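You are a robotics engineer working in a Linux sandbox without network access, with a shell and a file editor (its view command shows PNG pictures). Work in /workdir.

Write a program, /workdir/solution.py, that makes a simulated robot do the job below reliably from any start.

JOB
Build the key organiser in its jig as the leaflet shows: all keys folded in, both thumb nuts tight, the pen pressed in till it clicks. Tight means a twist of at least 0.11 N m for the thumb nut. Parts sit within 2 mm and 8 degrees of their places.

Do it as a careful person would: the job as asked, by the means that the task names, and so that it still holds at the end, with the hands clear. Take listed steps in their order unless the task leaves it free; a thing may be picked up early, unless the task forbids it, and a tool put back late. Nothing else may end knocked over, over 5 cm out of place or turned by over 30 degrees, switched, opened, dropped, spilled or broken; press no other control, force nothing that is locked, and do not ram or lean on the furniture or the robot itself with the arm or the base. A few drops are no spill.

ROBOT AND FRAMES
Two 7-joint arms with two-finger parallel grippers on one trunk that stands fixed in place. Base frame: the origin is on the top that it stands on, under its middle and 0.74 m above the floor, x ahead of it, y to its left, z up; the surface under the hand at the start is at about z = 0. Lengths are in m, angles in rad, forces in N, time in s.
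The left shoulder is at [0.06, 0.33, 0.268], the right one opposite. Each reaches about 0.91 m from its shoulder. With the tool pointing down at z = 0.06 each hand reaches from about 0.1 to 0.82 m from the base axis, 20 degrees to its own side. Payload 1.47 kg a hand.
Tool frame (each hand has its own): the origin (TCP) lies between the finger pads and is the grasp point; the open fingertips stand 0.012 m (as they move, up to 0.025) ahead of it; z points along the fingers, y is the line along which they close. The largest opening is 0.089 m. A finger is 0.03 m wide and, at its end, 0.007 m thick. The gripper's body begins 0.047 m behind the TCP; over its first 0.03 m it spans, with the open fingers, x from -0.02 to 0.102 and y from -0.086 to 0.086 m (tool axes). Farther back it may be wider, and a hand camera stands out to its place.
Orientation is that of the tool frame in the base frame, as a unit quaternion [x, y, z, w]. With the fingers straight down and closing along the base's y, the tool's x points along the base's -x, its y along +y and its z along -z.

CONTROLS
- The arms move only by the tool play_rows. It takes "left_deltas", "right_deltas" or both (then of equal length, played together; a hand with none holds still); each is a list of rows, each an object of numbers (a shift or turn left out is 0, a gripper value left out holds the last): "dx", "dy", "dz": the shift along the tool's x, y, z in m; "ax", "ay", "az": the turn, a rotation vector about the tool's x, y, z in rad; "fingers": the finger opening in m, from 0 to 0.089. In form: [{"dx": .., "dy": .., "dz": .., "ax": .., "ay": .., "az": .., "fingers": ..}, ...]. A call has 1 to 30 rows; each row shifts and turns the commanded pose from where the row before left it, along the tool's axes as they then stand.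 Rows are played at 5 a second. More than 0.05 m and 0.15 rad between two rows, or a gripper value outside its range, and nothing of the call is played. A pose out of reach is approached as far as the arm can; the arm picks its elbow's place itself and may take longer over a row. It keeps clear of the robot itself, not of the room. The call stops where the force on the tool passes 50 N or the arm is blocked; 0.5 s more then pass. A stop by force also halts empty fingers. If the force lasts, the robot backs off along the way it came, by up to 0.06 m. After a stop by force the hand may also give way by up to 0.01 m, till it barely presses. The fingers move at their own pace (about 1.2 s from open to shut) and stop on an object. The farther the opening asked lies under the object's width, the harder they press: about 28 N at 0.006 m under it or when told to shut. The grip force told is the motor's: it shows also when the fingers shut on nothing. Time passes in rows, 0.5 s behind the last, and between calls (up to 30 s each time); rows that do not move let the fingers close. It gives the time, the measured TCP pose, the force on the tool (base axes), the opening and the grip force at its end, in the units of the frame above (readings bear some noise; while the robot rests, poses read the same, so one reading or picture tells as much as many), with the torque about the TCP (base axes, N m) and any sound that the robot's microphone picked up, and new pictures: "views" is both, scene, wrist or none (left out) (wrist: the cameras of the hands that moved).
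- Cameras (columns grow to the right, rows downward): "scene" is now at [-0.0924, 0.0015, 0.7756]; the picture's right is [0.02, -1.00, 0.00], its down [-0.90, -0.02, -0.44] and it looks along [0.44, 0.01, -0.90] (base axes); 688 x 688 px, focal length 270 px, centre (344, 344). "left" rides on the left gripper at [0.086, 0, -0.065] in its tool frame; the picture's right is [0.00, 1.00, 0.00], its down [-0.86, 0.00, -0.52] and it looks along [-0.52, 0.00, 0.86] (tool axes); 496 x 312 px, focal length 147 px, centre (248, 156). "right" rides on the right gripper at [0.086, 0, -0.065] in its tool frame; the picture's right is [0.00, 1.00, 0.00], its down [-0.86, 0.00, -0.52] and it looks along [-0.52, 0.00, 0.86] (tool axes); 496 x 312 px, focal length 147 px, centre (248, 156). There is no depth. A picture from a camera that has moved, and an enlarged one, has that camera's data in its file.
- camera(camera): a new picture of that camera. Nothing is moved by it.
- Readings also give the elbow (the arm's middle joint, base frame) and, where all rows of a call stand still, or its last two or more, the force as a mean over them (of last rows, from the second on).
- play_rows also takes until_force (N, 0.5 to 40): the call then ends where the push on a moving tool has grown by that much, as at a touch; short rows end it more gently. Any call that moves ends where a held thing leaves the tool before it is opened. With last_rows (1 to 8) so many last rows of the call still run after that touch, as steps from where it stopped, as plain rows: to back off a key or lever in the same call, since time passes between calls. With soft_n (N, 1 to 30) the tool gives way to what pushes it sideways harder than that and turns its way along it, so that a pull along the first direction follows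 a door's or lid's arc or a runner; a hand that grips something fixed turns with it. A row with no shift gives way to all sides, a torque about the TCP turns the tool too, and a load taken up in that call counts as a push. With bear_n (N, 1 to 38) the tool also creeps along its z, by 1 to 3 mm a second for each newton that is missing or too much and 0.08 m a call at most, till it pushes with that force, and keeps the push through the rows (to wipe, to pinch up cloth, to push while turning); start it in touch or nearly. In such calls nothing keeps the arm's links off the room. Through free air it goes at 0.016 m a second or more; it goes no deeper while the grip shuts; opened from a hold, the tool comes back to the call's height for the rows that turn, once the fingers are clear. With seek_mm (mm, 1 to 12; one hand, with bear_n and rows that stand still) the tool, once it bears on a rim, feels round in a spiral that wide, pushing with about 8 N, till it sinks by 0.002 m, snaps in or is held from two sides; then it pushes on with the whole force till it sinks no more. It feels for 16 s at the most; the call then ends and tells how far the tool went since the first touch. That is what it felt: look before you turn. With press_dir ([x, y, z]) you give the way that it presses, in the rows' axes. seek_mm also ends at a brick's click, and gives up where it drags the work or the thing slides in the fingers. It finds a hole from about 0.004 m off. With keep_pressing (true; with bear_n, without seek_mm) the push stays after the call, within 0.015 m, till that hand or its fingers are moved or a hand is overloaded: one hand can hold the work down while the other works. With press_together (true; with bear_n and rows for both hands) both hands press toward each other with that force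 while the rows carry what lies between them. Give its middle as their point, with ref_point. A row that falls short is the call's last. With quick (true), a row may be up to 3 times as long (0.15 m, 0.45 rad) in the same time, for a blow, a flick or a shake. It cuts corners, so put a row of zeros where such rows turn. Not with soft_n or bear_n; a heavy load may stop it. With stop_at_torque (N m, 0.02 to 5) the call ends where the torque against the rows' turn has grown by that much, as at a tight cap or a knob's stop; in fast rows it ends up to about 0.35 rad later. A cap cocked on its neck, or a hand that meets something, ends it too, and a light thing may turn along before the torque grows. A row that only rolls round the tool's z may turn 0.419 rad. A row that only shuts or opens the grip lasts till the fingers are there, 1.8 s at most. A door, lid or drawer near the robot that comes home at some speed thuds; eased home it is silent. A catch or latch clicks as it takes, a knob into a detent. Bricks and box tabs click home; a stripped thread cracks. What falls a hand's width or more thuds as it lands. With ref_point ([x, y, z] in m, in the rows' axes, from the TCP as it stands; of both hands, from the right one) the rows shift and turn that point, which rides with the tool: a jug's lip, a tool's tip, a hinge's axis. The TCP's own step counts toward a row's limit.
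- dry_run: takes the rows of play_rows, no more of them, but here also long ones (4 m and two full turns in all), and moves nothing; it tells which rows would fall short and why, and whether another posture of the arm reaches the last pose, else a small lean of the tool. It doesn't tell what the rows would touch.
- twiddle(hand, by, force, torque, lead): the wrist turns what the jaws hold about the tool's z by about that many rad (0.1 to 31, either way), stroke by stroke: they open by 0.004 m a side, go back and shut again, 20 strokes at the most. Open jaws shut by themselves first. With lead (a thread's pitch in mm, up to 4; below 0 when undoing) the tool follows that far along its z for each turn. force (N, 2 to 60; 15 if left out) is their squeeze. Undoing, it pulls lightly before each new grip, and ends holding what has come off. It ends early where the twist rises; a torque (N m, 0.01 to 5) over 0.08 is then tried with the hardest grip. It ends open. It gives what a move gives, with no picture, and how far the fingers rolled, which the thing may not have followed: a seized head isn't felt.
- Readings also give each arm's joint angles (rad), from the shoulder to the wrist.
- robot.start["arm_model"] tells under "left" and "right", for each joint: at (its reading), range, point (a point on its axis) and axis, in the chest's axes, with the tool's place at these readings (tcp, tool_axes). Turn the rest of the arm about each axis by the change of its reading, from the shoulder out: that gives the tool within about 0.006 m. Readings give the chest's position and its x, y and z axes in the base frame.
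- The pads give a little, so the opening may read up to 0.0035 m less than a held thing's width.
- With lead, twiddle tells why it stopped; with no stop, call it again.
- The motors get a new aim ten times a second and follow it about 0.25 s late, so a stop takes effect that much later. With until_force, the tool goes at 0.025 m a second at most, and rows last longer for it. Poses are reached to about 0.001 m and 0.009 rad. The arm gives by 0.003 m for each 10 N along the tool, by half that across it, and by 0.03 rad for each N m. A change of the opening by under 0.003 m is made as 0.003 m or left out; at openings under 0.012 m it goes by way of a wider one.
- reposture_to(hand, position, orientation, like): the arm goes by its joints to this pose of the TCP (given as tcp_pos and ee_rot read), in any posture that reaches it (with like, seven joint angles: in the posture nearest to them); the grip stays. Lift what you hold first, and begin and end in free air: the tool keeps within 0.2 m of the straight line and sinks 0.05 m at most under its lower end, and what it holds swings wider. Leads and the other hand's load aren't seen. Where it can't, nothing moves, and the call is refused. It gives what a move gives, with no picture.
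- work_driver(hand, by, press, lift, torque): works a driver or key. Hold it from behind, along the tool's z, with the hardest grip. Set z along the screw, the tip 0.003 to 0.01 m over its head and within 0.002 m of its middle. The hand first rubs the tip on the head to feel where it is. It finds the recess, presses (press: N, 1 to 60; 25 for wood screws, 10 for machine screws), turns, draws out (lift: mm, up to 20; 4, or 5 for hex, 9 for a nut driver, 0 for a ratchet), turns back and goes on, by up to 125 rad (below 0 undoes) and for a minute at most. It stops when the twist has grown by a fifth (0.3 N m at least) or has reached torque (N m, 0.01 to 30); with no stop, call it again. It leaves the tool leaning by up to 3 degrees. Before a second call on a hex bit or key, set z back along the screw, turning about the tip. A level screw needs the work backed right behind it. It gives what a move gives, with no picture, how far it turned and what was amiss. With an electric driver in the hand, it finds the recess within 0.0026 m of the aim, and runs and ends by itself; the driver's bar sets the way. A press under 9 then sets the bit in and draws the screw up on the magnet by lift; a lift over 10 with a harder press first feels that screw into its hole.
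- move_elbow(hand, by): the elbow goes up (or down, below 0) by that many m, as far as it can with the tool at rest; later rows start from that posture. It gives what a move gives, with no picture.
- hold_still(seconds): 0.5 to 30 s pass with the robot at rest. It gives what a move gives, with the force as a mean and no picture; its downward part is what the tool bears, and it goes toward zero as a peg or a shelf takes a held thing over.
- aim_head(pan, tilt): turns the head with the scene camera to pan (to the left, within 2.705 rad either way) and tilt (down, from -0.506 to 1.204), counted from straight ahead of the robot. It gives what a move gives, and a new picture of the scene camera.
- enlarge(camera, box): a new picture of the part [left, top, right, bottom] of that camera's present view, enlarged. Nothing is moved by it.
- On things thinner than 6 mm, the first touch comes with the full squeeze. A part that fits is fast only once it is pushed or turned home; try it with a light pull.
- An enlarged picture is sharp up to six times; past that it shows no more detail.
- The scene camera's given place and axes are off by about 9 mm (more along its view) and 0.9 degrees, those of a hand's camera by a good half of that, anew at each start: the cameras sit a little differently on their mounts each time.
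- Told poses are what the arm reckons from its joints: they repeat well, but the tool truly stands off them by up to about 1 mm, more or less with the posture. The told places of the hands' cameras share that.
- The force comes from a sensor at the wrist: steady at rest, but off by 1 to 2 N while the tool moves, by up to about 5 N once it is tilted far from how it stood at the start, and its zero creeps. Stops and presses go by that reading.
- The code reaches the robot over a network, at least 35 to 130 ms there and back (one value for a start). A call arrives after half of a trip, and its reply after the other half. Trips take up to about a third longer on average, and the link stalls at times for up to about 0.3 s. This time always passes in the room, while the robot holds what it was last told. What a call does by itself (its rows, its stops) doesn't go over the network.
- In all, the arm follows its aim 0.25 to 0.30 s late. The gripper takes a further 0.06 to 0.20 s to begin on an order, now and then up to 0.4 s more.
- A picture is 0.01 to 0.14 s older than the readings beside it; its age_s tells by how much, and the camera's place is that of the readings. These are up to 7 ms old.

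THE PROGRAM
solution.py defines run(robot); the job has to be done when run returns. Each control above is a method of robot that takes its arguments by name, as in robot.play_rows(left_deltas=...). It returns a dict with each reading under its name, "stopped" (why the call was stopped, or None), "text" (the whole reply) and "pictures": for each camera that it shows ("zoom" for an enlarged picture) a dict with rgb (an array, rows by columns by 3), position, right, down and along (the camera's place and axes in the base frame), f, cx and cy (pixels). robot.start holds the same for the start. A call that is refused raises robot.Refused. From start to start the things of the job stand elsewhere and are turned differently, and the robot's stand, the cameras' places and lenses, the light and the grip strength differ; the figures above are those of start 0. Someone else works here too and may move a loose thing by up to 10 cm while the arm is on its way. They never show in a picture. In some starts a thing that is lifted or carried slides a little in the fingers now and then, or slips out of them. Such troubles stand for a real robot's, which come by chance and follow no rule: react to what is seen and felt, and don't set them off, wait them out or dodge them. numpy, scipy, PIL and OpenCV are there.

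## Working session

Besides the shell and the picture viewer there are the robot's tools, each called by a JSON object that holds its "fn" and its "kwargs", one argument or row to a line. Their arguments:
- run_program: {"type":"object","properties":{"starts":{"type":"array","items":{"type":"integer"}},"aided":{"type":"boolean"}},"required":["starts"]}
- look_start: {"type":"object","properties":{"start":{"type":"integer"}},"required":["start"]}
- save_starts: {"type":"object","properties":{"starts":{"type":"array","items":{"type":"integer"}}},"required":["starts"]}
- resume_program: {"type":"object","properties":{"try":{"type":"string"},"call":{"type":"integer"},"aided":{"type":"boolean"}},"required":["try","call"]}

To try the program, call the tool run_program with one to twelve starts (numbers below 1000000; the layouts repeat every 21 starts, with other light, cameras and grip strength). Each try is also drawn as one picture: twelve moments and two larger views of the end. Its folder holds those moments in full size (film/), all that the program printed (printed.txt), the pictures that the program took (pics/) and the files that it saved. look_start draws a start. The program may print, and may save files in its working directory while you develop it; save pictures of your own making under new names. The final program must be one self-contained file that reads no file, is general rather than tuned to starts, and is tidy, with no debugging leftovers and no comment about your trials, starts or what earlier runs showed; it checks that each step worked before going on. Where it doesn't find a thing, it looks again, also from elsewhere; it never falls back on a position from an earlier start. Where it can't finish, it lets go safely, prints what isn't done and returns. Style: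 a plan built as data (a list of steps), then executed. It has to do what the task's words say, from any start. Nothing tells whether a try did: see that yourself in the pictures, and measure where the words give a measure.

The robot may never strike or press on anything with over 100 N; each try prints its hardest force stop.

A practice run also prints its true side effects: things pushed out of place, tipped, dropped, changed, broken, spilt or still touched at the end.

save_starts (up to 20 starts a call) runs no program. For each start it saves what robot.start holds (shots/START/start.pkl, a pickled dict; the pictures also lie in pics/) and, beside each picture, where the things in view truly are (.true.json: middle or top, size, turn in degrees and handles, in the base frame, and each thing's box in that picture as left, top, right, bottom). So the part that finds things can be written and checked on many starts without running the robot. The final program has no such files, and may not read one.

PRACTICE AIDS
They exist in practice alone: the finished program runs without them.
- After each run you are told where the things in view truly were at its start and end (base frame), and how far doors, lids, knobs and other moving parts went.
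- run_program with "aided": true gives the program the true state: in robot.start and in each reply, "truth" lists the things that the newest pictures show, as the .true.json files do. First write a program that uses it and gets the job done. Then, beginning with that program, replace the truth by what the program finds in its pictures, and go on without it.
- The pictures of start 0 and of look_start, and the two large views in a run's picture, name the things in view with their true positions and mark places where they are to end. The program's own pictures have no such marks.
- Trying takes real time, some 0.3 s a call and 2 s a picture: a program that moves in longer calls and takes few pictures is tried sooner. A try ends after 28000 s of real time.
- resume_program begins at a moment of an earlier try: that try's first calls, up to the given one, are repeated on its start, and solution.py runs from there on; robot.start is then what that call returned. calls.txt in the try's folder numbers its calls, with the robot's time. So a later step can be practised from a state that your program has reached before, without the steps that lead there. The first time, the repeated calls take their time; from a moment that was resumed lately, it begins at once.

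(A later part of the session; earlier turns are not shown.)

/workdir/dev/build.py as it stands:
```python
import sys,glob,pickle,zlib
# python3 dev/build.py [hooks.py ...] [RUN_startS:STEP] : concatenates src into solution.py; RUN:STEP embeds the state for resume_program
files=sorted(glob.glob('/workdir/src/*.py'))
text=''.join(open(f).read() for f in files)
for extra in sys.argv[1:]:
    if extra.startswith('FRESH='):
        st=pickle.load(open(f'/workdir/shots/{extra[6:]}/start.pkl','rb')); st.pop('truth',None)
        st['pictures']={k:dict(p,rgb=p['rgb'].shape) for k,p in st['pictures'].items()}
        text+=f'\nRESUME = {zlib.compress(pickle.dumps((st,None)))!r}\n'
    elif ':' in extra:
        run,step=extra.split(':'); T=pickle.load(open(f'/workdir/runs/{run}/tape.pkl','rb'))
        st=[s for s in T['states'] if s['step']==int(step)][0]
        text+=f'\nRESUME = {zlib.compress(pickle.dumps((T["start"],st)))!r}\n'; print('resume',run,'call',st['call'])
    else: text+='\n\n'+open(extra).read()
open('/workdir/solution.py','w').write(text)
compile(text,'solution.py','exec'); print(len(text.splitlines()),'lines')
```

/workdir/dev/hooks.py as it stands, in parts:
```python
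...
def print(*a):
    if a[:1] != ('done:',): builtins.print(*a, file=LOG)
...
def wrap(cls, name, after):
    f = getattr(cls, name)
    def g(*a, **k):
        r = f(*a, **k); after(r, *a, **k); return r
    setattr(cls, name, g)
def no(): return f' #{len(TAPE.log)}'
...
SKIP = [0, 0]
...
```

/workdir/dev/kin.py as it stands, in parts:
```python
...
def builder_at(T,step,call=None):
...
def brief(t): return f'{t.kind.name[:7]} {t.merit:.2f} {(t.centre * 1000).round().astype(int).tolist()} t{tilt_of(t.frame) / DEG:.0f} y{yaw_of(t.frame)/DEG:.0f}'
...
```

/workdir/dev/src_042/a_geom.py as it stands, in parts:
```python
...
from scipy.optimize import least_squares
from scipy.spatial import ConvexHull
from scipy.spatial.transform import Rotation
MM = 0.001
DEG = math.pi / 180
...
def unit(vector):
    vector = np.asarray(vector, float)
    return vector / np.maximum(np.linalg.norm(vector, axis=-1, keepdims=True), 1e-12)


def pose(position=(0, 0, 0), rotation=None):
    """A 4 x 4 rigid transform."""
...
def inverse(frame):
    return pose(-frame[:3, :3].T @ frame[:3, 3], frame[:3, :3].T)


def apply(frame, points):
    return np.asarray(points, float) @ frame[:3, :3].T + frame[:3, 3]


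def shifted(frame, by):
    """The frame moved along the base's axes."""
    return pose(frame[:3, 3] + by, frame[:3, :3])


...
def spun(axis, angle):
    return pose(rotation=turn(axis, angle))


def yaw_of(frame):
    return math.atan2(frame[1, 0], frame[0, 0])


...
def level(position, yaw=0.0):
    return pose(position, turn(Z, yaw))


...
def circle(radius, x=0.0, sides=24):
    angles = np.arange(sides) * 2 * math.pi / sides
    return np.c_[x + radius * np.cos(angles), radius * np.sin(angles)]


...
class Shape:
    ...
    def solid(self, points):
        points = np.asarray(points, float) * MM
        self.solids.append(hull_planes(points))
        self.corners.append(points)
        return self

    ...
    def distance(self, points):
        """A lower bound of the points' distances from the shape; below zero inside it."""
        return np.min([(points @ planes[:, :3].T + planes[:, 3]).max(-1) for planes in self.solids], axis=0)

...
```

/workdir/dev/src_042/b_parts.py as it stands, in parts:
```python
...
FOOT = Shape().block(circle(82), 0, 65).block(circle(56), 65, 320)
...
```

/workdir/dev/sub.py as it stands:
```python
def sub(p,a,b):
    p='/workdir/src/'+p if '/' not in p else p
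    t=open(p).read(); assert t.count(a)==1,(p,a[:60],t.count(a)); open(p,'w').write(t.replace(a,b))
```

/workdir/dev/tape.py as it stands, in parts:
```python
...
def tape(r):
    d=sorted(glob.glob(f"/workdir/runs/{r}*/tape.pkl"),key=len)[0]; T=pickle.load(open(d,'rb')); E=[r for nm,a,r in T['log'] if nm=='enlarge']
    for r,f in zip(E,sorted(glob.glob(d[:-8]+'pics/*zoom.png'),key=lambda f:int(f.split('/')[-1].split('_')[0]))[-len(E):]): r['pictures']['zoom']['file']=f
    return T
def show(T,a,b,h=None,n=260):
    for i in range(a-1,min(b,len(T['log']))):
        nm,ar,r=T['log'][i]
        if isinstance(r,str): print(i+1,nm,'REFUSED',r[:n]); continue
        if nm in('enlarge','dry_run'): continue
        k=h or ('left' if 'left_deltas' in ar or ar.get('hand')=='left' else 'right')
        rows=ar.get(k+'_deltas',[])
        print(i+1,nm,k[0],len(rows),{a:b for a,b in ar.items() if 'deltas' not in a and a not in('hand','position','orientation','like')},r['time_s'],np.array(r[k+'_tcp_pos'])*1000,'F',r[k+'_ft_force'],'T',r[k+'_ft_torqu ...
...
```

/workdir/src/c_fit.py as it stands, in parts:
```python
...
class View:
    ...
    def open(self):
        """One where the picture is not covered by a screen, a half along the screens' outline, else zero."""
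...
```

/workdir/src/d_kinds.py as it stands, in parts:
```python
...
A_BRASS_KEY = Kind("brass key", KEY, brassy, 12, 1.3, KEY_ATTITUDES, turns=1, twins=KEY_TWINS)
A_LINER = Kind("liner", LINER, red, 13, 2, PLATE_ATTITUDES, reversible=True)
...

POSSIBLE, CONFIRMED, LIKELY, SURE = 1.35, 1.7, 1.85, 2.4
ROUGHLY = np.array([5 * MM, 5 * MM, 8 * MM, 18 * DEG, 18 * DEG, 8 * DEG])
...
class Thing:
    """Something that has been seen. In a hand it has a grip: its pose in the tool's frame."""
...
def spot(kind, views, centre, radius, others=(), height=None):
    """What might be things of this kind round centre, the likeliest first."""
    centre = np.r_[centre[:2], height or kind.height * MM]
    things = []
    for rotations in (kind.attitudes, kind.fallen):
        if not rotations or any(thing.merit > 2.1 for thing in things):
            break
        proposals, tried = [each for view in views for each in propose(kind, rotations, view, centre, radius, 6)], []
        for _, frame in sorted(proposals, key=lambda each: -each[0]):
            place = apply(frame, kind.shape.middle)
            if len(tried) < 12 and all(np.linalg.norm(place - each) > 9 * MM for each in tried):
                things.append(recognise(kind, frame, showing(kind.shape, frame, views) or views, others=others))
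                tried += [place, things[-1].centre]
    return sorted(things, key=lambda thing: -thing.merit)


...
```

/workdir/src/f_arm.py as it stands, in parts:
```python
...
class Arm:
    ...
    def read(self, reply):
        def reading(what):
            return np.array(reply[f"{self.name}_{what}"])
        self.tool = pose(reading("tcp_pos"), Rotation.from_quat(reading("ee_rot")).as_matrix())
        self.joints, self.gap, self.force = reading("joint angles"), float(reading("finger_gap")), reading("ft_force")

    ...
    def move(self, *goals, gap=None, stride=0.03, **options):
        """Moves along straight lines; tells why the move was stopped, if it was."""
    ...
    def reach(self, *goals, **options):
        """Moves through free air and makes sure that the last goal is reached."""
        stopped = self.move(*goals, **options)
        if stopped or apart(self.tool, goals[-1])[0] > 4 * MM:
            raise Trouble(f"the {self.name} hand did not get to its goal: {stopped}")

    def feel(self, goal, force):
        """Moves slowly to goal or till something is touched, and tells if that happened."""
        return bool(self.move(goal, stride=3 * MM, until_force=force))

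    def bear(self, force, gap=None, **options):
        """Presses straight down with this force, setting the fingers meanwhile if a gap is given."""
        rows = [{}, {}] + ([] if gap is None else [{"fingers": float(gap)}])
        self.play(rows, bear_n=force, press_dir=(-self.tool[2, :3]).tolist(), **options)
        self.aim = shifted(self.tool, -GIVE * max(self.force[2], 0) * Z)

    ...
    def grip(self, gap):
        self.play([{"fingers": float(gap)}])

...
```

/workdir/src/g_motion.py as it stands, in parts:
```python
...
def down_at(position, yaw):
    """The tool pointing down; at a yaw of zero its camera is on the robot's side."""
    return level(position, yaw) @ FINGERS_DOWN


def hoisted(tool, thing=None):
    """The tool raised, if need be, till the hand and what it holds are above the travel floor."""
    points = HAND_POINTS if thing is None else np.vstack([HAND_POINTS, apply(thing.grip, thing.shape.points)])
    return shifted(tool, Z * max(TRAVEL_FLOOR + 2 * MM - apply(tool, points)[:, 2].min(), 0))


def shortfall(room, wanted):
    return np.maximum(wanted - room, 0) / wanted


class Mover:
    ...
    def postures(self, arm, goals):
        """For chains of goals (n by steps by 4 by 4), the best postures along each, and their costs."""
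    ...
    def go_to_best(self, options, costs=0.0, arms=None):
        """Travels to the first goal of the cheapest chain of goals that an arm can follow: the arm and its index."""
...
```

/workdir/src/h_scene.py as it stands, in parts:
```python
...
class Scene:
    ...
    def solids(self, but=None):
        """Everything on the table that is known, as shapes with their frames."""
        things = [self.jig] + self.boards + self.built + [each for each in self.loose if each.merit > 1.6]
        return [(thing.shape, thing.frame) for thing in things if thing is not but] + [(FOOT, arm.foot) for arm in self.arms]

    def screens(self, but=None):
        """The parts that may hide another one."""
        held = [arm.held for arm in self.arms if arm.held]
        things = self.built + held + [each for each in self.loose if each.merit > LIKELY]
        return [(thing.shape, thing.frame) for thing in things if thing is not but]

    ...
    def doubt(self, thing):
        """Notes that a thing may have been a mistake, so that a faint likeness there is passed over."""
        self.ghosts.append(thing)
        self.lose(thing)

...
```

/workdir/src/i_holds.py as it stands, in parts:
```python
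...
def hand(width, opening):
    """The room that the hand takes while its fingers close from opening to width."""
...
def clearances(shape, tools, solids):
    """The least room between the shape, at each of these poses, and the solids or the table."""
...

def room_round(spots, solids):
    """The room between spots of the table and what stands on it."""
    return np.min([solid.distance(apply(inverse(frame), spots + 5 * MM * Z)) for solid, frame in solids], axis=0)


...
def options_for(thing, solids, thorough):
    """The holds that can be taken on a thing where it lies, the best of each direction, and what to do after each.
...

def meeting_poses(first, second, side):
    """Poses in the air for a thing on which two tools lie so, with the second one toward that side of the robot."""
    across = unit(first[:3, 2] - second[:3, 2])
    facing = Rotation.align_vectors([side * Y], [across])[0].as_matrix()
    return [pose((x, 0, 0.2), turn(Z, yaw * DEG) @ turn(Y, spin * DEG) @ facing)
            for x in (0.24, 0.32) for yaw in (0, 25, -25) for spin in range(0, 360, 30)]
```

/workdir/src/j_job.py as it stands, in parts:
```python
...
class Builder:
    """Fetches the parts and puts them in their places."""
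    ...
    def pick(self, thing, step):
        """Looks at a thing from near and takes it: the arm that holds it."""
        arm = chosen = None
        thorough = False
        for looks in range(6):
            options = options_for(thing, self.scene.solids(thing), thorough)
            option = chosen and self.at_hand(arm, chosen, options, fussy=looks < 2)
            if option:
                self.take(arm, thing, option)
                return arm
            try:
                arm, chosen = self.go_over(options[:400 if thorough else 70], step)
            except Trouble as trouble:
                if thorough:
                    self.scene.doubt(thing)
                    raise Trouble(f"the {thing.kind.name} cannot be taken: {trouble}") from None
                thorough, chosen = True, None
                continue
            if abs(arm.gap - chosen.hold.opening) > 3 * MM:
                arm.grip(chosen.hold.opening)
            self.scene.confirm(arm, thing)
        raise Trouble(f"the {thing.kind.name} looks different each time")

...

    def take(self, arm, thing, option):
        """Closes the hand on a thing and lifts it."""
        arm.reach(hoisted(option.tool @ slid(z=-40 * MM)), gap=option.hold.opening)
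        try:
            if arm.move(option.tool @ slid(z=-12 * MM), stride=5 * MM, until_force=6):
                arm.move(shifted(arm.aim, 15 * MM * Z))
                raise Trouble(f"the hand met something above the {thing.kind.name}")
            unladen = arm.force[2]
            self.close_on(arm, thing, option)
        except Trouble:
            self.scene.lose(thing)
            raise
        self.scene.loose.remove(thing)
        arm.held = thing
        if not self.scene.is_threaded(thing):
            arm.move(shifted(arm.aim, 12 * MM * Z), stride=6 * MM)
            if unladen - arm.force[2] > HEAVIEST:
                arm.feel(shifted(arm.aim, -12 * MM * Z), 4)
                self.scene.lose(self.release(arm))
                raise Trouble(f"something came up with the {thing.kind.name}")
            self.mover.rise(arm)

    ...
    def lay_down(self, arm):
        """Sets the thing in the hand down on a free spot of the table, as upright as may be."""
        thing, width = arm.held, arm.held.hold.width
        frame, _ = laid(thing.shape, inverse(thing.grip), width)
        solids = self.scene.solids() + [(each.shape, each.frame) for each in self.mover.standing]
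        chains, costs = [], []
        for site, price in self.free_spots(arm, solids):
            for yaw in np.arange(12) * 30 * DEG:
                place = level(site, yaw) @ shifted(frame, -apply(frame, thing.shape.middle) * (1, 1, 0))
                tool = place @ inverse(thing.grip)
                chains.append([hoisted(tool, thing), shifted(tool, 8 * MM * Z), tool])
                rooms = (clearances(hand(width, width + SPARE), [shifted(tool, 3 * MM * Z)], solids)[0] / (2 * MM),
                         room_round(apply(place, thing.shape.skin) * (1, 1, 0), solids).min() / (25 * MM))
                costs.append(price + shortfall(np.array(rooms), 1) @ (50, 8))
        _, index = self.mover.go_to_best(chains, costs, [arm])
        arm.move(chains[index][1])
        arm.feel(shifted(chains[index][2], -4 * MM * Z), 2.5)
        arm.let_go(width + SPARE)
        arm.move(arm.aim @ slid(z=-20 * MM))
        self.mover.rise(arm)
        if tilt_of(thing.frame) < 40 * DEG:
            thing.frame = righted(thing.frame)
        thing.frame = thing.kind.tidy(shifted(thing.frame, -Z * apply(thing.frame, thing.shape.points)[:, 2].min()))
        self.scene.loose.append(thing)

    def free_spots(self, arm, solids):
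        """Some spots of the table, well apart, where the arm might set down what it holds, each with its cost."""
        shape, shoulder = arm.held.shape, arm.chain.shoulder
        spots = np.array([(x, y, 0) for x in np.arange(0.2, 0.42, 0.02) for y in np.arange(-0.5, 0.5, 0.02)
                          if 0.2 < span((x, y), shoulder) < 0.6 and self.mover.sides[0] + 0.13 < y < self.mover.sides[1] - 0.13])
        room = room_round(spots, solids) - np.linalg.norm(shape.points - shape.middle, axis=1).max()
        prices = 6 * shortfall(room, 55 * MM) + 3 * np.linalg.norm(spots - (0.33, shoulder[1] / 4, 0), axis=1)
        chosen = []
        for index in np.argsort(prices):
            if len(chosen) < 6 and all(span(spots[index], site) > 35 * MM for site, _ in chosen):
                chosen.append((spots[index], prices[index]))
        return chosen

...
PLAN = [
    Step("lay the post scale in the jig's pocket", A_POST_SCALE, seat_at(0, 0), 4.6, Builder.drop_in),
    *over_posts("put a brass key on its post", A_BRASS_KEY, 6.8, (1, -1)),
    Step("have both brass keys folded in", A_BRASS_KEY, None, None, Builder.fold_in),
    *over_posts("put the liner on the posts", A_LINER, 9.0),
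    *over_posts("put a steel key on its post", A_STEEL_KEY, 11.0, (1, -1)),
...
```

View /workdir/pics/m.png

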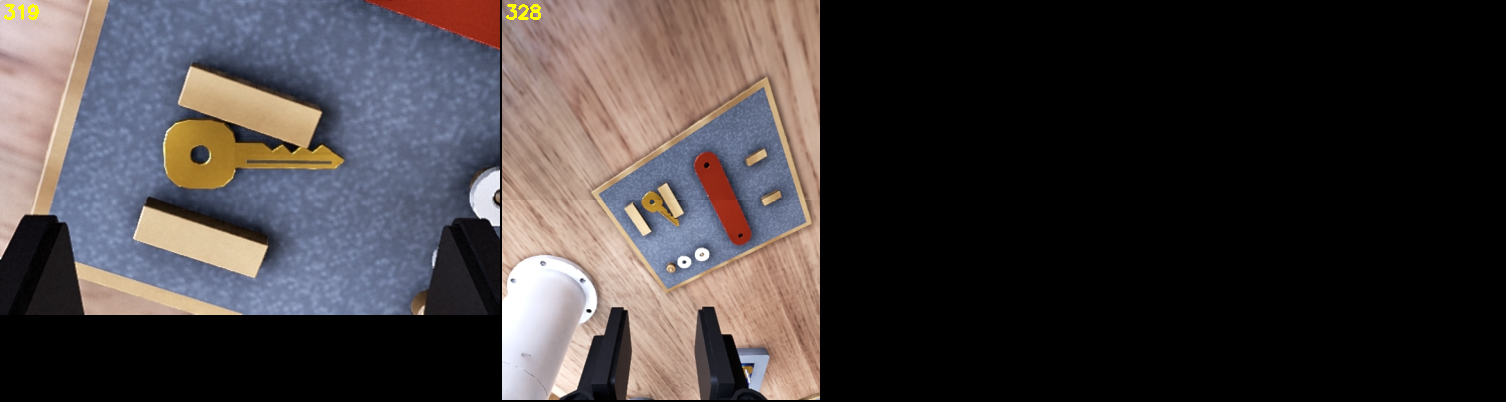

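```bash
cd /workdir; export OMP_NUM_THREADS=1; cp -r src dev/src_048; python3 - <<'E'
exec(open('/workdir/dev/sub.py').read())
sub('i_holds.py','''def meeting_poses(first, second, side):''','''def roomier_shifts(thing, solids, tall):
    """The best shifts by which a thing can slide on what it lies on to where it has more room, each with a cost."""
    points, result = apply(thing.frame, thing.shape.skin), []
    floor = points[:, 2].min()
    walls = np.vstack([apply(frame, solid.skin) for solid, frame in solids])
    walls = cKDTree(walls[walls[:, 2] > floor + 2.5 * MM, :2])
    for (x, y), length in itertools.product(circle(1), (20, 35, 50)):
        shift = np.array([x, y, 0]) * length * MM
        rooms = room_at(points + np.linspace(0, 1, 8)[:, None, None] * shift + 1.5 * MM * Z, solids).min(1)
        borne = floor < 3 * MM or room_at((thing.centre + 1.1 * shift) * (1, 1, 0) + (floor - 3 * MM) * Z, solids) < 0
        if borne and rooms.min() > min(rooms[0], 0) - 0.3 * MM:
            beside = shortfall(walls.query((points + shift)[:, :2])[0], 20 * MM).mean()
            result.append((8 * beside + 8 * shortfall(room_at(thing.centre + shift, tall), 0.12) + length / 80, shift))
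    return sorted(result, key=lambda each: each[0])[:5]


def drags_for(thing, solids, tall):
    """Ways to drag a thing under the shut fingertips to where it has more room: costs, and the tool's first and last poses."""
    plumb = apply(thing.frame, thing.shape.edges[:, :3].mean(0)) + np.arange(15, -10, -0.2)[:, None] * MM * Z
    touch, shut = plumb[np.argmax(room_at(plumb, [(thing.shape, thing.frame)]) < 0)], hand(0, 0)
    tools, costs, drags = [], [], []
    for yaw, lean in itertools.product(range(0, 360, 15), (0, 35, -35)):
        tool = down_at(touch, yaw_of(thing.frame) + yaw * DEG) @ spun(Y, lean * DEG)
        ends = apply(tool, shut.points)
        tools.append(shifted(tool, touch - ends[ends[:, 2] < ends[:, 2].min() + 0.1 * MM].mean(0)))
    for cost, shift in roomier_shifts(thing, solids, tall):
        rooms = np.min([clearances(shut, [shifted(tool, share * shift + 2 * MM * Z) for tool in tools], solids)
                        for share in np.linspace(0, 1, 5)], axis=0)
        for tool, room in zip(tools, rooms):
            if room > 1.2 * MM:
                costs.append(cost + 2 * shortfall(room, 3.5 * MM) + 3 * (1 + tool[2, 2]))
                drags.append((tool, shifted(tool, shift)))
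    return costs, drags


def meeting_poses(first, second, side):''')
sub('i_holds.py','''def room_round(spots, solids):
    """The room between spots of the table and what stands on it."""
    return np.min([solid.distance(apply(inverse(frame), spots + 5 * MM * Z)) for solid, frame in solids], axis=0)
''','''def room_at(points, solids):
    """The room between each of the points and the solids."""
    return np.min([solid.distance(apply(inverse(frame), points)) for solid, frame in solids], axis=0)
''')
sub('j_job.py','room_round(apply(place, thing.shape.skin) * (1, 1, 0), solids)','room_at(apply(place, thing.shape.skin) * (1, 1, 0) + 5 * MM * Z, solids)')
sub('j_job.py','room_round(spots, solids)','room_at(spots + 5 * MM * Z, solids)')
sub('j_job.py','''        solids = self.scene.solids() + [(each.shape, each.frame) for each in self.mover.standing]
''','''        solids = self.scene.solids() + self.scene.tall()
''')
sub('h_scene.py','''    def screens(self, but=None):''','''    def tall(self):
        """What stands so high that a hand cannot work right beside it."""
        return [(thing.shape, thing.frame) for thing in self.mover.standing] + [(FOOT, arm.foot) for arm in self.arms]

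    def screens(self, but=None):''')
sub('a_geom.py','from scipy.spatial import ConvexHull','from scipy.spatial import ConvexHull, cKDTree')
sub('j_job.py','''                if thorough:
                    self.scene.doubt(thing)
                    raise''','''                if thorough:
                    self.scene.doubt(thing)
                    if thing.merit > EVIDENT:
                        self.drag_free(thing)
                    raise''')
sub('j_job.py','''    def take(self, arm, thing, option):''','''    def drag_free(self, thing):
        """Sets the shut fingertips on a thing that is hemmed in and drags it to where it can be taken."""
        costs, drags = drags_for(thing, self.scene.solids(thing), self.scene.tall())
        if drags:
            arm, index = self.mover.go_to_best([[hoisted(first), first, last] for first, last in drags], costs)
            first, last = drags[index]
            arm.grip(0)
            arm.reach(shifted(first, 10 * MM * Z))
            if arm.feel(shifted(first, -2.5 * MM * Z), 2):
                arm.bear(4, along=(last - first)[:3, 3])
            arm.move(hoisted(arm.aim), gap=40 * MM)

    def take(self, arm, thing, option):''')
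sub('f_arm.py','''    def bear(self, force, gap=None, **options):
        """Presses straight down with this force, setting the fingers meanwhile if a gap is given."""
        rows = [{}, {}] + ([] if gap is None else [{"fingers": float(gap)}])
''','''    def bear(self, force, gap=None, along=None, **options):
        """Presses straight down with this force, meanwhile setting the fingers or moving along if that is asked."""
        rows = [{}, {}] + ([] if gap is None else [{"fingers": float(gap)}])
        rows += [] if along is None else self.rows([shifted(self.aim, along)], stride=3 * MM)
''')
sub('d_kinds.py','POSSIBLE, CONFIRMED, LIKELY, SURE = 1.35, 1.7, 1.85, 2.4','POSSIBLE, CONFIRMED, LIKELY, EVIDENT, SURE = 1.35, 1.7, 1.85, 2.1, 2.4')
sub('d_kinds.py','any(thing.merit > 2.1 for thing in things)','any(thing.merit > EVIDENT for thing in things)')
E
cat > /tmp/te.py <<'E'
exec(open('/workdir/dev/kin.py').read())
import time
T=tape('048_start9'); print([(s['step'],s['call']) for s in T['states']])
b,k=builder_at(T,2); th=[t for t in b.scene.loose if t.kind is A_BRASS_KEY][0]; print(brief(th))
t=time.time()
for c,s in roomier_shifts(th,b.scene.solids(th),b.scene.tall()): print(round(c,2),s/MM,len(options_for(Thing(th.kind,shifted(th.frame,s)),b.scene.solids(th),False)))
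t=time.time(); c,d=drags_for(th,b.scene.solids(th),b.scene.tall()); print(len(d),time.time()-t)
for i in np.argsort(c)[:6]: print(round(c[i],2),d[i][0][:3,3]/MM,d[i][0][:3,2],d[i][0][:3,0],(d[i][1]-d[i][0])[:3,3]/MM)
T=tape('046_start1'); print([(s['step'],s['call']) for s in T['states']])
E
python3 /tmp/te.py; grep -n -E "STEP|liner" runs/046_start1/log.txt | cut -c1-170 | sed -n 1,50p
```

```text
[(0, 33), (1, 149), (2, 302)]
brass k 2.48 [261, 361, 10] t0 y-70
1.13 [-12.941  48.296   0.   ] 20
2.05 [-9.059 33.807  0.   ] 14
2.76 [-17.5    30.311   0.   ] 20
2.89 [-25.     43.301   0.   ] 20
3.17 [ -0. -20.   0.] 39
238 1.3642935752868652
1.38 [259.634 364.642  35.439] [-0.  0. -1.] [ 0.083 -0.997 -0.   ] [-12.941  48.296   0.   ]
1.38 [259.634 364.642  35.439] [ 0. -0. -1.] [-0.083  0.997 -0.   ] [-12.941  48.296   0.   ]
1.67 [261.5   364.798  38.844] [-0.572 -0.048 -0.819] [-0.816 -0.068  0.574] [-12.941  48.296   0.   ]
1.67 [261.328 363.844  38.844] [-0.519  0.245 -0.819] [-0.741  0.349  0.574] [-12.941  48.296   0.   ]
1.67 [259.478 366.509  38.844] [ 0.048 -0.572 -0.819] [ 0.068 -0.816  0.574] [-12.941  48.296   0.   ]
1.67 [261.477 364.31   38.844] [-0.564  0.102 -0.819] [-0.806  0.146  0.574] [-12.941  48.296   0.   ]
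[(0, 32), (1, 96), (2, 124), (3, 203), (4, 210)]
2: #32 stock ['liner 2.53 [369, 45, 17] t0', 'spacer  2.50 [311, 7, 19] t0', 'spacer  2.47 [266, 15, 18] t0', 'brass k 2.44 [281, 90, 19] t0', 'brass k 2.40 [325, 81, 19]
4:STEP 0
10: #62 stock ['spacer  2.50 [310, 6, 19] t0', 'brass k 2.46 [280, 88, 19] t0', 'spacer  2.42 [266, 14, 19] t0', 'liner 2.32 [374, 45, 18] t0', 'post sc 2.25 [350, 105, 3
20:STEP 1
33:STEP 2
34: #132 stock ['liner 2.51 [374, 45, 18] t0', 'spacer  2.50 [310, 6, 19] t0', 'spacer  2.50 [266, 14, 19] t0', 'brass k 2.33 [312, 97, 15] t35']
43: #175 stock ['liner 2.57 [409, 82, 17] t17', 'spacer  2.41 [317, 69, 16] t44', 'brass k 2.21 [290, 90, 10] t0', 'spacer  1.66 [367, 103, 17] t82']
53:STEP 3
55:STEP 4
57: #221 confirm right liner 3.16 [409, 82, 16] t13 104 err [-0.31 -1.15  0.24] t13 y-76.0
59: #229 INJECT drop liner
60:the liner slipped out of the fingers
61: #238 stock ['spacer  2.36 [317, 69, 16] t44', 'liner 2.34 [398, 110, 15] t26', 'spacer  1.64 [367, 104, 16] t80']
63: #253 confirm right liner 3.05 [398, 110, 14] t24 113 err [-0.2  -1.03 -0.04] t24 y-67.0
65: #262 confirm right liner 3.01 [398, 110, 14] t24 113 err [-0.33 -0.84 -0.23] t24 y-67.0
66:the fingers did not close on the liner as they should
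67: #279 stock ['liner 2.47 [384, 116, 10] t0', 'spacer  2.35 [357, 59, 18] t90', 'spacer  1.75 [317, 67, 8] t47']
69: #290 confirm right liner 2.85 [384, 116, 9] t0 122 err [ 0.17 -1.36  0.02] t0 y-58.0
71: #300 confirm right liner 3.10 [384, 116, 9] t0 122 err [ 0.04 -1.26 -0.19] t0 y-58.0
74:the liner slipped out of the fingers
75: #315 stock ['liner 2.46 [457, -124, 2] t0']
76:the liner cannot be taken: the place is out of reach
77: #323 stock ['liner 2.50 [458, -124, 2] t0']
79: #333 confirm left liner 2.48 [459, -122, 1] t0 74 err [0.61 0.53 0.05] t180 y-106.0
80:the liner cannot be taken: the place is out of reach
81: #342 stock ['liner 2.49 [458, -124, 2] t0']
82:the liner cannot be taken: the place is out of reach
84: #361 stock ['spacer  2.41 [316, 68, 16] t44', 'spacer  2.16 [357, 58, 18] t90', 'liner 1.83 [454, -102, 26] t14']
86:the liner is not where it was seen
88: #391 stock ['spacer  2.38 [315, 68, 15] t43', 'spacer  2.18 [357, 58, 17] t90', 'liner 1.87 [455, -106, 21] t12']
90:the liner is not where it was seen
100: #481 stock ['liner 1.41 [425, -217, 31] t90']
102:the liner is not where it was seen
104: #509 stock ['liner 2.56 [453, -112, 12] t7', 'spacer  2.34 [316, 68, 16] t44', 'spacer  1.60 [366, 102, 17] t86']
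106: #518 confirm right liner 3.16 [458, -124, 1] t0 73 err [ 0.32 -0.65 -0.11] t180 y-106.0
107:the liner cannot be taken: the place is out of reach
109: #539 stock ['spacer  2.42 [316, 68, 16] t44', 'spacer  2.22 [357, 59, 18] t90', 'liner 1.96 [456, -112, 15] t9']
110:the liner cannot be taken: the place is out of reach
123:no liner is to be seen
124: #655 stock ['spacer  2.41 [316, 68, 16] t44', 'liner 2.40 [458, -124, 1] t0', 'spacer  2.19 [357, 58, 17] t90']
125:the liner cannot be taken: the place is out of reach
126: #665 stock ['liner 2.36 [458, -123, 1] t0']
127:the liner cannot be taken: the place is out of reach
128:NOT DONE: put the liner on the posts
```

```bash
cd /workdir; cat > dev/upto.py <<'E'
_do2 = Builder.do
def do2(s, step):
    n = next(i for i, e in enumerate(PLAN) if e is step)
    if n > SKIP[0]: raise SystemExit('enough')
    return _do2(s, step)
Builder.do = do2
wrap(Builder, 'drag_free', lambda r, s, t: print(no(), 'dragged', brief(t)))
E
python3 dev/build.py dev/hooks.py dev/upto.py 048_start9:2; sed -n 298,304p runs/048_start9/calls.txt | cut -c1-160; sed -n 312,324p runs/046_start1/calls.txt | cut -c1-160
```

```text
resume 048_start9 call 302
2646 lines
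298 433.8 s play_rows
299 434.8 s hold_still
300 434.9 s enlarge
301 435.9 s play_rows
302 443.8 s reposture_to
303 445.7 s reposture_to
304 448.2 s reposture_to
312 488.5 s reposture_to
313 489.5 s hold_still
314 489.6 s enlarge
315 489.6 s enlarge
316 499.3 s reposture_to
317 500.3 s hold_still
318 500.4 s enlarge
319 500.4 s enlarge
320 504.8 s reposture_to
321 505.9 s hold_still
322 505.9 s enlarge
323 506.0 s enlarge
324 514.2 s reposture_to
```

{"fn": "resume_program", "kwargs": {
  "try": "048_start9",
  "call": 302,
  "aided": true
}}

```text
start 9: the program ran to its end; ended at 1591 s after 648 calls; force stops 0; side effects: none; picture: runs/049_start9/film.png
truly, at the start (base frame, m): key jig middle [0.222, 0.005, 0.009], turned 61.0 degrees; post scale middle [0.291, 0.412, 0.029], turned -89.0 degrees; brass door key middle [0.276, 0.364, 0.018], turned -89.0 degrees; brass door key middle [0.231, 0.364, 0.017], turned -89.0 degrees; steel door key middle [0.264, -0.19, 0.017], turned -84.0 degrees; steel door key middle [0.219, -0.195, 0.017], turned -84.0 degrees; liner plate middle [0.326, 0.337, 0.017], turned -89.0 degrees; spacer ring middle [0.277, 0.288, 0.018], turned -89.0 degrees; spacer ring middle [0.232, 0.288, 0.018], turned -89.0 degrees; pen scale middle [0.367, -0.208, 0.02], turned -84.0 degrees; thumb nut middle [0.421, -0.217, 0.006], turned 83.0 degrees; thumb nut middle [0.303, -0.283, 0.014], turned 49.0 degrees; mini pen middle [0.394, -0.299, 0.006], turned 179.0 degrees; key organiser leaflet middle [0.539, 0.058, 0.133], turned -87.0 degrees; key organiser parts board middle [0.297, -0.215, 0.008], turned -84.0 degrees; key organiser parts board middle [0.306, 0.337, 0.009], turned -89.0 degrees
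truly, at the end (base frame, m): key jig middle [0.222, 0.005, 0.009], turned 61.0 degrees; post scale middle [0.222, 0.004, 0.029], turned -119.0 degrees; brass door key middle [0.258, 0.374, 0.009], turned -73.0 degrees; brass door key middle [0.236, 0.033, 0.021], turned -122.0 degrees; steel door key middle [0.264, -0.19, 0.017], turned -84.0 degrees; steel door key middle [0.219, -0.195, 0.017], turned -84.0 degrees; liner plate middle [0.325, 0.344, 0.017], turned -91.0 degrees; spacer ring middle [0.273, 0.298, 0.018], turned -91.0 degrees; spacer ring middle [0.246, 0.296, 0.01], turned 49.0 degrees; pen scale middle [0.367, -0.208, 0.02], turned -84.0 degrees; thumb nut middle [0.421, -0.217, 0.006], turned 83.0 degrees; thumb nut middle [0.303, -0.283, 0.014], turned 49.0 degrees; mini pen middle [0.394, -0.299, 0.006], turned 179.0 degrees; key organiser parts board middle [0.297, -0.215, 0.008], turned -84.0 degrees; key organiser leaflet middle [0.539, 0.058, 0.133], turned -87.0 degrees; key organiser parts board middle [0.304, 0.346, 0.009], turned -91.0 degrees
END NOT DONE: press the pen in till it clicks
```

```bash
cd /workdir; export OMP_NUM_THREADS=1; cut -c1-200 runs/049_start9/log.txt | sed -n 1,40p; cat > /tmp/tf.py <<'E'
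exec(open('/workdir/dev/kin.py').read())
T=tape(sys.argv[1])
for i,(nm,a,r) in enumerate(T['log']):
    if 'bear_n' in a and len(a.get('left_deltas',a.get('right_deltas')))>4: show(T,i-2,i+2,n=80); print()
E
python3 /tmp/tf.py 049_start9
```

```text
STEP 2
 #2 over right fit cost 3.5 w55 lean15 floor [ 1.34  0.91  0.03  1.11 -0.29  1.    1.16]
 #8 confirm right brass k 2.62 [261, 360, 9] t0 -70 err [ 0.26 -1.02 -0.38] t0 y-71.0
 #15 bore 4 {'along': array([-0.01,  0.05,  0.  ])} [248.5 410.4  35.8] [ 0.7 -4.2  5.5] None
 #16 dragged brass k 2.62 [261, 360, 9] t0
the brass key cannot be taken: there is no room for the fingers
 #27 stock ['liner 2.45 [327, 340, 17] t0', 'spacer  2.44 [248, 291, 10] t0', 'spacer  2.42 [276, 294, 19] t0', 'brass k 2.24 [261, 367, 10] t0']
 #29 over left lay cost 6.8 w54 lean0 floor [ 0.27 -0.82 -0.57  3.05 -0.53  0.9   0.26]
 #36 confirm left brass k 2.48 [260, 366, 9] t0 -71 err [ 0.47 -0.67 -0.08] t0 y-71.0
 #42 bore 4 {'along': array([-0.01,  0.05,  0.  ])} [246.9 417.5  36.4] [-1.5  0.9  1.4] None
 #43 dragged brass k 2.48 [260, 366, 9] t0
the brass key cannot be taken: there is no room for the fingers
 #51 stock ['liner 2.45 [327, 341, 17] t0', 'spacer  2.44 [248, 292, 10] t0', 'spacer  2.39 [275, 295, 19] t0', 'brass k 2.19 [260, 368, 10] t0']
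 #53 over left lay cost 7.3 w55 lean22 floor [-0.2  -0.35 -0.02  2.77  0.03  1.1   0.07]
 #60 confirm left brass k 2.36 [260, 367, 9] t0 -73 err [ 0.1  -1.01  0.36] t0 y-73.0
 #66 bore 4 {'along': array([-0.01,  0.05,  0.  ])} [246.9 421.   36.4] [0.  0.4 1. ] None
 #67 dragged brass k 2.36 [260, 367, 9] t0
the brass key cannot be taken: there is no room for the fingers
 #75 stock ['liner 2.47 [327, 341, 17] t0', 'spacer  2.39 [275, 295, 19] t0', 'spacer  2.38 [248, 292, 10] t0']
 #83 stock ['liner 2.49 [327, 341, 17] t0', 'spacer  2.39 [275, 295, 19] t0', 'spacer  2.37 [248, 292, 11] t0']
 #91 stock []
 #100 stock []
 #109 stock []
 #118 stock []
 #127 stock ['brass k 1.37 [248, -138, 9] t58']
 #129 over right lay cost 10.4 w22 lean40  [ 0.25 -0.55 -0.02  3.04  0.91  0.93 -2.27]
the brass key is not where it was seen
 #146 stock ['brass k 1.42 [322, -214, 16] t110']
 #149 over left lay cost 11.4 w46 lean40 floor [ 1.29  0.43  0.02  1.99 -1.12  0.68  1.96]
the brass key is not where it was seen
 #165 stock []
 #173 stock ['liner 2.49 [327, 341, 17] t0', 'spacer  2.39 [275, 295, 19] t0', 'spacer  2.36 [248, 292, 10] t0']
 #182 stock ['brass k 1.47 [323, -215, 9] t78']
 #185 over right lay cost 12.4 w17 lean22 floor [ 0.39 -0.08  0.04  2.51 -0.1   1.09 -0.19]
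 #192 confirm right brass k 1.78 [331, -208, 23] t125 -79 err [  95.38 -240.76    2.23] t0 y-122.0
 #197 over left lay cost 9.0 w55 lean40  [ 0.8   0.95  0.06  1.06  0.54  1.54 -2.24]
the brass key is not where it was seen
 #213 stock []
 #221 stock ['spacer  2.43 [275, 295, 19] t0', 'spacer  2.42 [248, 292, 10] t0', 'liner 2.36 [327, 341, 18] t0']
 #230 stock ['brass k 1.39 [323, -217, 12] t88']
12 play_rows r 1 {} 467.3 [259.8 361.7 100. ] F [0.0, 0.2, 0.7] T [-0.11, 0.01, 0.0] g 0.0 
13 play_rows r 2 {} 468.3 [259.3 362.   47.8] F [-0.2, 0.2, 0.7] T [-0.09, -0.01, 0.0] g 0.0 
14 play_rows r 5 {'until_force': 2} 470.0 [260.2 362.1  38.6] F [0.0, 0.4, 1.1] T [-0.1, -0.02, -0.01] g 0.0 stopped in row 5 (right hand): the force on the tool changed by as much as was a
15 play_rows r 19 {'bear_n': 4, 'press_dir': [-0.5738243142876018, -0.002322243287015191, 0.8189751299755563]} 474.4 [248.5 410.4  35.8] F [0.7, -4.2, 5.5] T [-0.17, -0.02, 0.01] g 0.0 
16 play_rows r 3 {} 475.5 [246.9 410.   99.1] F [-0.3, -0.2, 0.0] T [0.0, -0.02, -0.02] g 40.0 

39 play_rows l 1 {} 523.4 [260.2 369.9  99.9] F [-0.9, 1.0, 0.9] T [-0.1, -0.18, 0.13] g 0.0 
40 play_rows l 2 {} 524.5 [260.5 370.8  47. ] F [-0.8, 0.8, 1.1] T [-0.07, -0.18, 0.13] g 0.0 
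41 play_rows l 5 {'until_force': 2} 526.2 [260.5 370.7  38.7] F [-1.2, 0.6, 1.7] T [-0.08, -0.24, 0.1] g 0.0 stopped in row 5 (left hand): the force on the tool changed by as much as was as
42 play_rows l 19 {'bear_n': 4, 'press_dir': [0.5729302838236429, -0.0036666930049779403, 0.8195959036257854]} 530.6 [246.9 417.5  36.4] F [-1.5, 0.9, 1.4] T [-0.09, -0.23, 0.12] g 0.0 
43 play_rows l 3 {} 531.8 [247.3 417.9 100.4] F [-1.2, 0.7, 0.8] T [-0.05, -0.21, 0.08] g 40.0 

63 play_rows l 1 {} 579.0 [258.8 372.2 100.3] F [0.1, -0.2, 0.7] T [0.07, 0.0, 0.0] g 0.0 
64 play_rows l 2 {} 580.1 [258.6 372.8  48.2] F [0.7, 0.3, 0.8] T [0.04, 0.06, -0.03] g 0.0 
65 play_rows l 5 {'until_force': 2} 581.8 [258.9 372.4  39. ] F [0.7, 0.3, 1.2] T [0.0, 0.0, -0.02] g 0.0 stopped in row 5 (left hand): the force on the tool changed by as much as was as
66 play_rows l 19 {'bear_n': 4, 'press_dir': [0.5772144653351706, -0.00020213603755336873, 0.8165925667974546]} 586.2 [246.9 421.   36.4] F [0.0, 0.4, 1.0] T [0.07, 0.01, 0.0] g 0.0 
67 play_rows l 3 {} 587.4 [245.9 419.9  99.9] F [-0.2, -0.1, 0.3] T [0.01, -0.04, 0.03] g 40.0 

449 play_rows l 1 {} 1234.9 [259.4 371.6  99.7] F [-1.0, 0.7, 0.4] T [-0.04, -0.14, 0.14] g 0.0 
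450 play_rows l 2 {} 1236.6 [260.6 372.   47.7] F [-0.8, 0.5, 0.5] T [-0.02, -0.13, 0.14] g 0.0 
451 play_rows l 5 {'until_force': 2} 1238.3 [260.6 371.9  38.9] F [-0.7, 0.7, 1.0] T [-0.03, -0.13, 0.15] g 0.0 stopped in row 5 (left hand): the force on the tool changed by as much as was as
452 play_rows l 19 {'bear_n': 4, 'press_dir': [0.5772411124807671, 0.0016735799314372135, 0.8165720404178551]} 1242.6 [247.8 418.8  36.6] F [0.3, -3.3, 5.3] T [-0.18, -0.09, 0.13] g 0.0 
453 play_rows l 3 {} 1243.8 [247.4 420.1 101.1] F [-0.8, 0.6, 0.4] T [-0.04, -0.11, 0.14] g 40.0 

476 play_rows l 1 {} 1288.9 [258.4 370.6 100.5] F [-0.7, 0.7, 0.5] T [-0.13, -0.11, -0.01] g 0.0 
477 play_rows l 2 {} 1289.8 [258.4 370.5  47.4] F [-1.0, 0.7, 0.4] T [-0.11, -0.13, -0.02] g 0.0 
478 play_rows l 5 {'until_force': 2} 1291.5 [258.9 370.2  38.8] F [-0.6, 0.1, 1.5] T [-0.14, -0.12, -0.02] g 0.0 stopped in row 5 (left hand): the force on the tool changed by as much as was as
479 play_rows l 19 {'bear_n': 4, 'press_dir': [-0.5709903023685099, 3.399870804915439e-05, 0.8209568036414614]} 1295.9 [245.5 418.5  36.4] F [-2.1, -1.2, 3.3] T [-0.2, -0.04, 0.01] g 0.0 
480 play_rows l 3 {} 1297.1 [246.2 418.5 100.9] F [-0.6, 0.7, 0.6] T [-0.16, -0.1, 0.0] g 40.0 

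503 play_rows l 1 {} 1339.5 [258.3 374.9 100.3] F [0.2, -0.1, 0.4] T [0.02, 0.01, 0.01] g 0.0 
504 play_rows l 2 {} 1340.5 [257.5 374.3  47.2] F [0.4, -0.3, -0.4] T [-0.04, 0.03, 0.01] g 0.0 
505 play_rows l 5 {'until_force': 2} 1342.1 [258.4 375.1  38.6] F [0.3, 0.3, 0.6] T [-0.05, -0.02, 0.01] g 0.0 stopped in row 5 (left hand): the force on the tool changed by as much as was as
506 play_rows l 19 {'bear_n': 4, 'press_dir': [-0.5721034989838241, 0.0003458896611981399, 0.8201813621454754]} 1346.5 [246.  422.   36.5] F [2.1, -3.9, 4.4] T [-0.14, -0.03, 0.0] g 0.0 
507 play_rows l 3 {} 1347.7 [245.3 423.4 101.4] F [0.3, 0.1, -0.1] T [-0.05, 0.02, -0.01] g 40.0 
```

```bash
cd /workdir; export OMP_NUM_THREADS=1; python3 - <<'E'
exec(open('/workdir/dev/sub.py').read())
t=open('src/i_holds.py').read()
a=t.index('def drags_for'); b=t.index('def meeting_poses')
t=t[:a]+'''def pushes_for(thing, solids, tall):
    """Ways to push a thing with the shut fingertips to where it has more room: a cost and the tool's first and last pose."""
    points, shut, result = apply(thing.frame, thing.shape.edges[:, :3]), hand(0, 0), []
    for (cost, shift), yaw, lean in itertools.product(roomier_shifts(thing, solids, tall), range(0, 360, 45), (0, 30, -30)):
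        tool = down_at(thing.centre, math.atan2(shift[1], shift[0]) + yaw * DEG) @ spun(Y, lean * DEG)
        ends = apply(tool, shut.points)
        tip = ends[ends[:, 2] < ends[:, 2].min() + 0.1 * MM].mean(0)
        tool = shifted(tool, np.r_[points[:, :2].mean(0), points[:, 2].min()] - tip)
        last = shifted(tool, shift)
        while room_at(points, [(shut, tool)]).min() < 3 * MM:
            tool, last = (shifted(each, -2 * MM * unit(shift)) for each in (tool, last))
        last = shifted(last, 4 * MM * unit(shift))
        room = clearances(shut, [shifted(each, 3.5 * MM * Z) for each in np.linspace(tool, last, 6)], solids).min()
        if room > 1.2 * MM:
            result.append((cost + 2 * shortfall(room, 3.5 * MM) + abs(lean) / 40 + abs(math.cos(yaw * DEG)), tool, last))
    return result


'''+t[b:]
t=t.replace("    return sorted(result, key=lambda each: each[0])[:5]","    return sorted(result, key=lambda each: each[0])[:10]")
open('src/i_holds.py','w').write(t)
t=open('src/j_job.py').read()
a=t.index('    def drag_free'); b=t.index('    def take(self')
t=t[:a]+'''    def push_free(self, thing):
        """Sets the shut fingertips down beside a thing that is hemmed in and pushes it to where it can be taken."""
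        pushes = pushes_for(thing, self.scene.solids(thing), self.scene.tall())
        if pushes:
            arm, index = self.mover.go_to_best([[hoisted(first), first, last] for _, first, last in pushes],
                                               [cost for cost, _, _ in pushes])
            _, first, last = pushes[index]
            arm.grip(0)
            arm.reach(shifted(first, 12 * MM * Z))
            arm.feel(shifted(first, -3 * MM * Z), 2)
            arm.move(shifted(arm.tool, 0.6 * MM * Z))
            arm.feel(shifted(arm.aim, (last - first)[:3, 3]), 4)
            arm.move(shifted(arm.aim, 3 * MM * (Z + unit((first - last)[:3, 3]))), hoisted(arm.aim))

'''+t[b:]
t=t.replace('self.drag_free(thing)','self.push_free(thing)')
open('src/j_job.py','w').write(t)
E
cp dev/src_048/f_arm.py src/f_arm.py; sed -i 's/drag_free/push_free/' dev/upto.py
cat > /tmp/te.py <<'E'
exec(open('/workdir/dev/kin.py').read())
import time
T=tape('048_start9')
b,k=builder_at(T,2); th=[t for t in b.scene.loose if t.kind is A_BRASS_KEY][0]; print(brief(th))
def tell(b,th):
  t=time.time(); P=pushes_for(th,b.scene.solids(th),b.scene.tall()); print(len(P),time.time()-t)
  ch=np.array([[hoisted(f),f,l] for _,f,l in P]); cs=np.array([b.mover.postures(a,ch)[1] for a in b.arms]).min(0)
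  for i in np.argsort([p[0] for p in P]+cs)[:8]:
    c,f,l=P[i]; print(round(c,2),round(cs[i],2),f[:3,3]/MM,f[:3,2],f[:3,0],(l-f)[:3,3]/MM)
tell(b,th)
T=tape('046_start1'); b,k=builder_at(T,4); th=[t for t in b.scene.loose if t.kind is A_LINER][0]; th.frame=level((0.458,-0.124,0),74*DEG); tell(b,th)
E
python3 /tmp/te.py
```

```text
brass k 2.48 [261, 361, 10] t0 y-70
54 2.3650784492492676
2.77 0.03 [269.997 323.938  36.778] [-0.483 -0.129 -0.866] [ 0.837  0.224 -0.5  ] [-13.976  52.16    0.   ]
3.7 0.03 [269.997 323.938  36.778] [-0.483 -0.129 -0.866] [ 0.837  0.224 -0.5  ] [-10.094  37.671   0.   ]
3.92 0.03 [259.109 398.642  36.778] [-0.5    0.    -0.866] [ 0.866 -0.    -0.5  ] [  0. -24.   0.]
3.99 0.03 [259.109 398.642  36.778] [-0.5    0.    -0.866] [ 0.866 -0.    -0.5  ] [  0. -39.   0.]
4.57 0.03 [259.109 398.642  36.778] [-0.5    0.    -0.866] [ 0.866 -0.    -0.5  ] [  0. -54.   0.]
4.92 0.05 [259.634 400.117  36.778] [-0.    -0.5   -0.866] [ 0.     0.866 -0.5  ] [  0. -24.   0.]
4.92 0.06 [259.634 397.168  36.778] [ 0.     0.5   -0.866] [0.    0.866 0.5  ] [  0. -24.   0.]
4.99 0.05 [259.634 400.117  36.778] [-0.    -0.5   -0.866] [ 0.     0.866 -0.5  ] [  0. -39.   0.]
158 1.7387030124664307
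7.25 0.29 [441.953 -64.113  24.027] [ 0.  0. -1.] [-0.966 -0.259 -0.   ] [ 10.094 -37.671   0.   ]
7.34 0.29 [441.953 -64.113  24.027] [ 0.  0. -1.] [-0.966 -0.259 -0.   ] [  6.212 -23.182   0.   ]
7.9 0.01 [435.    -84.163  24.027] [ 0. -0. -1.] [-0.966  0.259 -0.   ] [ 12.    -20.785   0.   ]
7.9 0.13 [429.716 -95.716  24.027] [ 0. -0. -1.] [-1.  0. -0.] [ 16.971 -16.971   0.   ]
8.01 0.22 [ 426.823 -106.      24.027] [ 0.  0. -1.] [-0.966 -0.259 -0.   ] [ 20.785 -12.      0.   ]
7.19 inf [435.    -84.163  24.027] [ 0.  0. -1.] [-0.866 -0.5   -0.   ] [ 12.    -20.785   0.   ]
8.65 inf [ 457.493 -123.864   27.49 ] [-0.483  0.129 -0.866] [-0.837  0.224  0.5  ] [ 12.    -20.785   0.   ]
8.94 inf [440.737 -94.1    27.49 ] [-0.25   0.433 -0.866] [-0.433  0.75   0.5  ] [ 12.    -20.785   0.   ]
```

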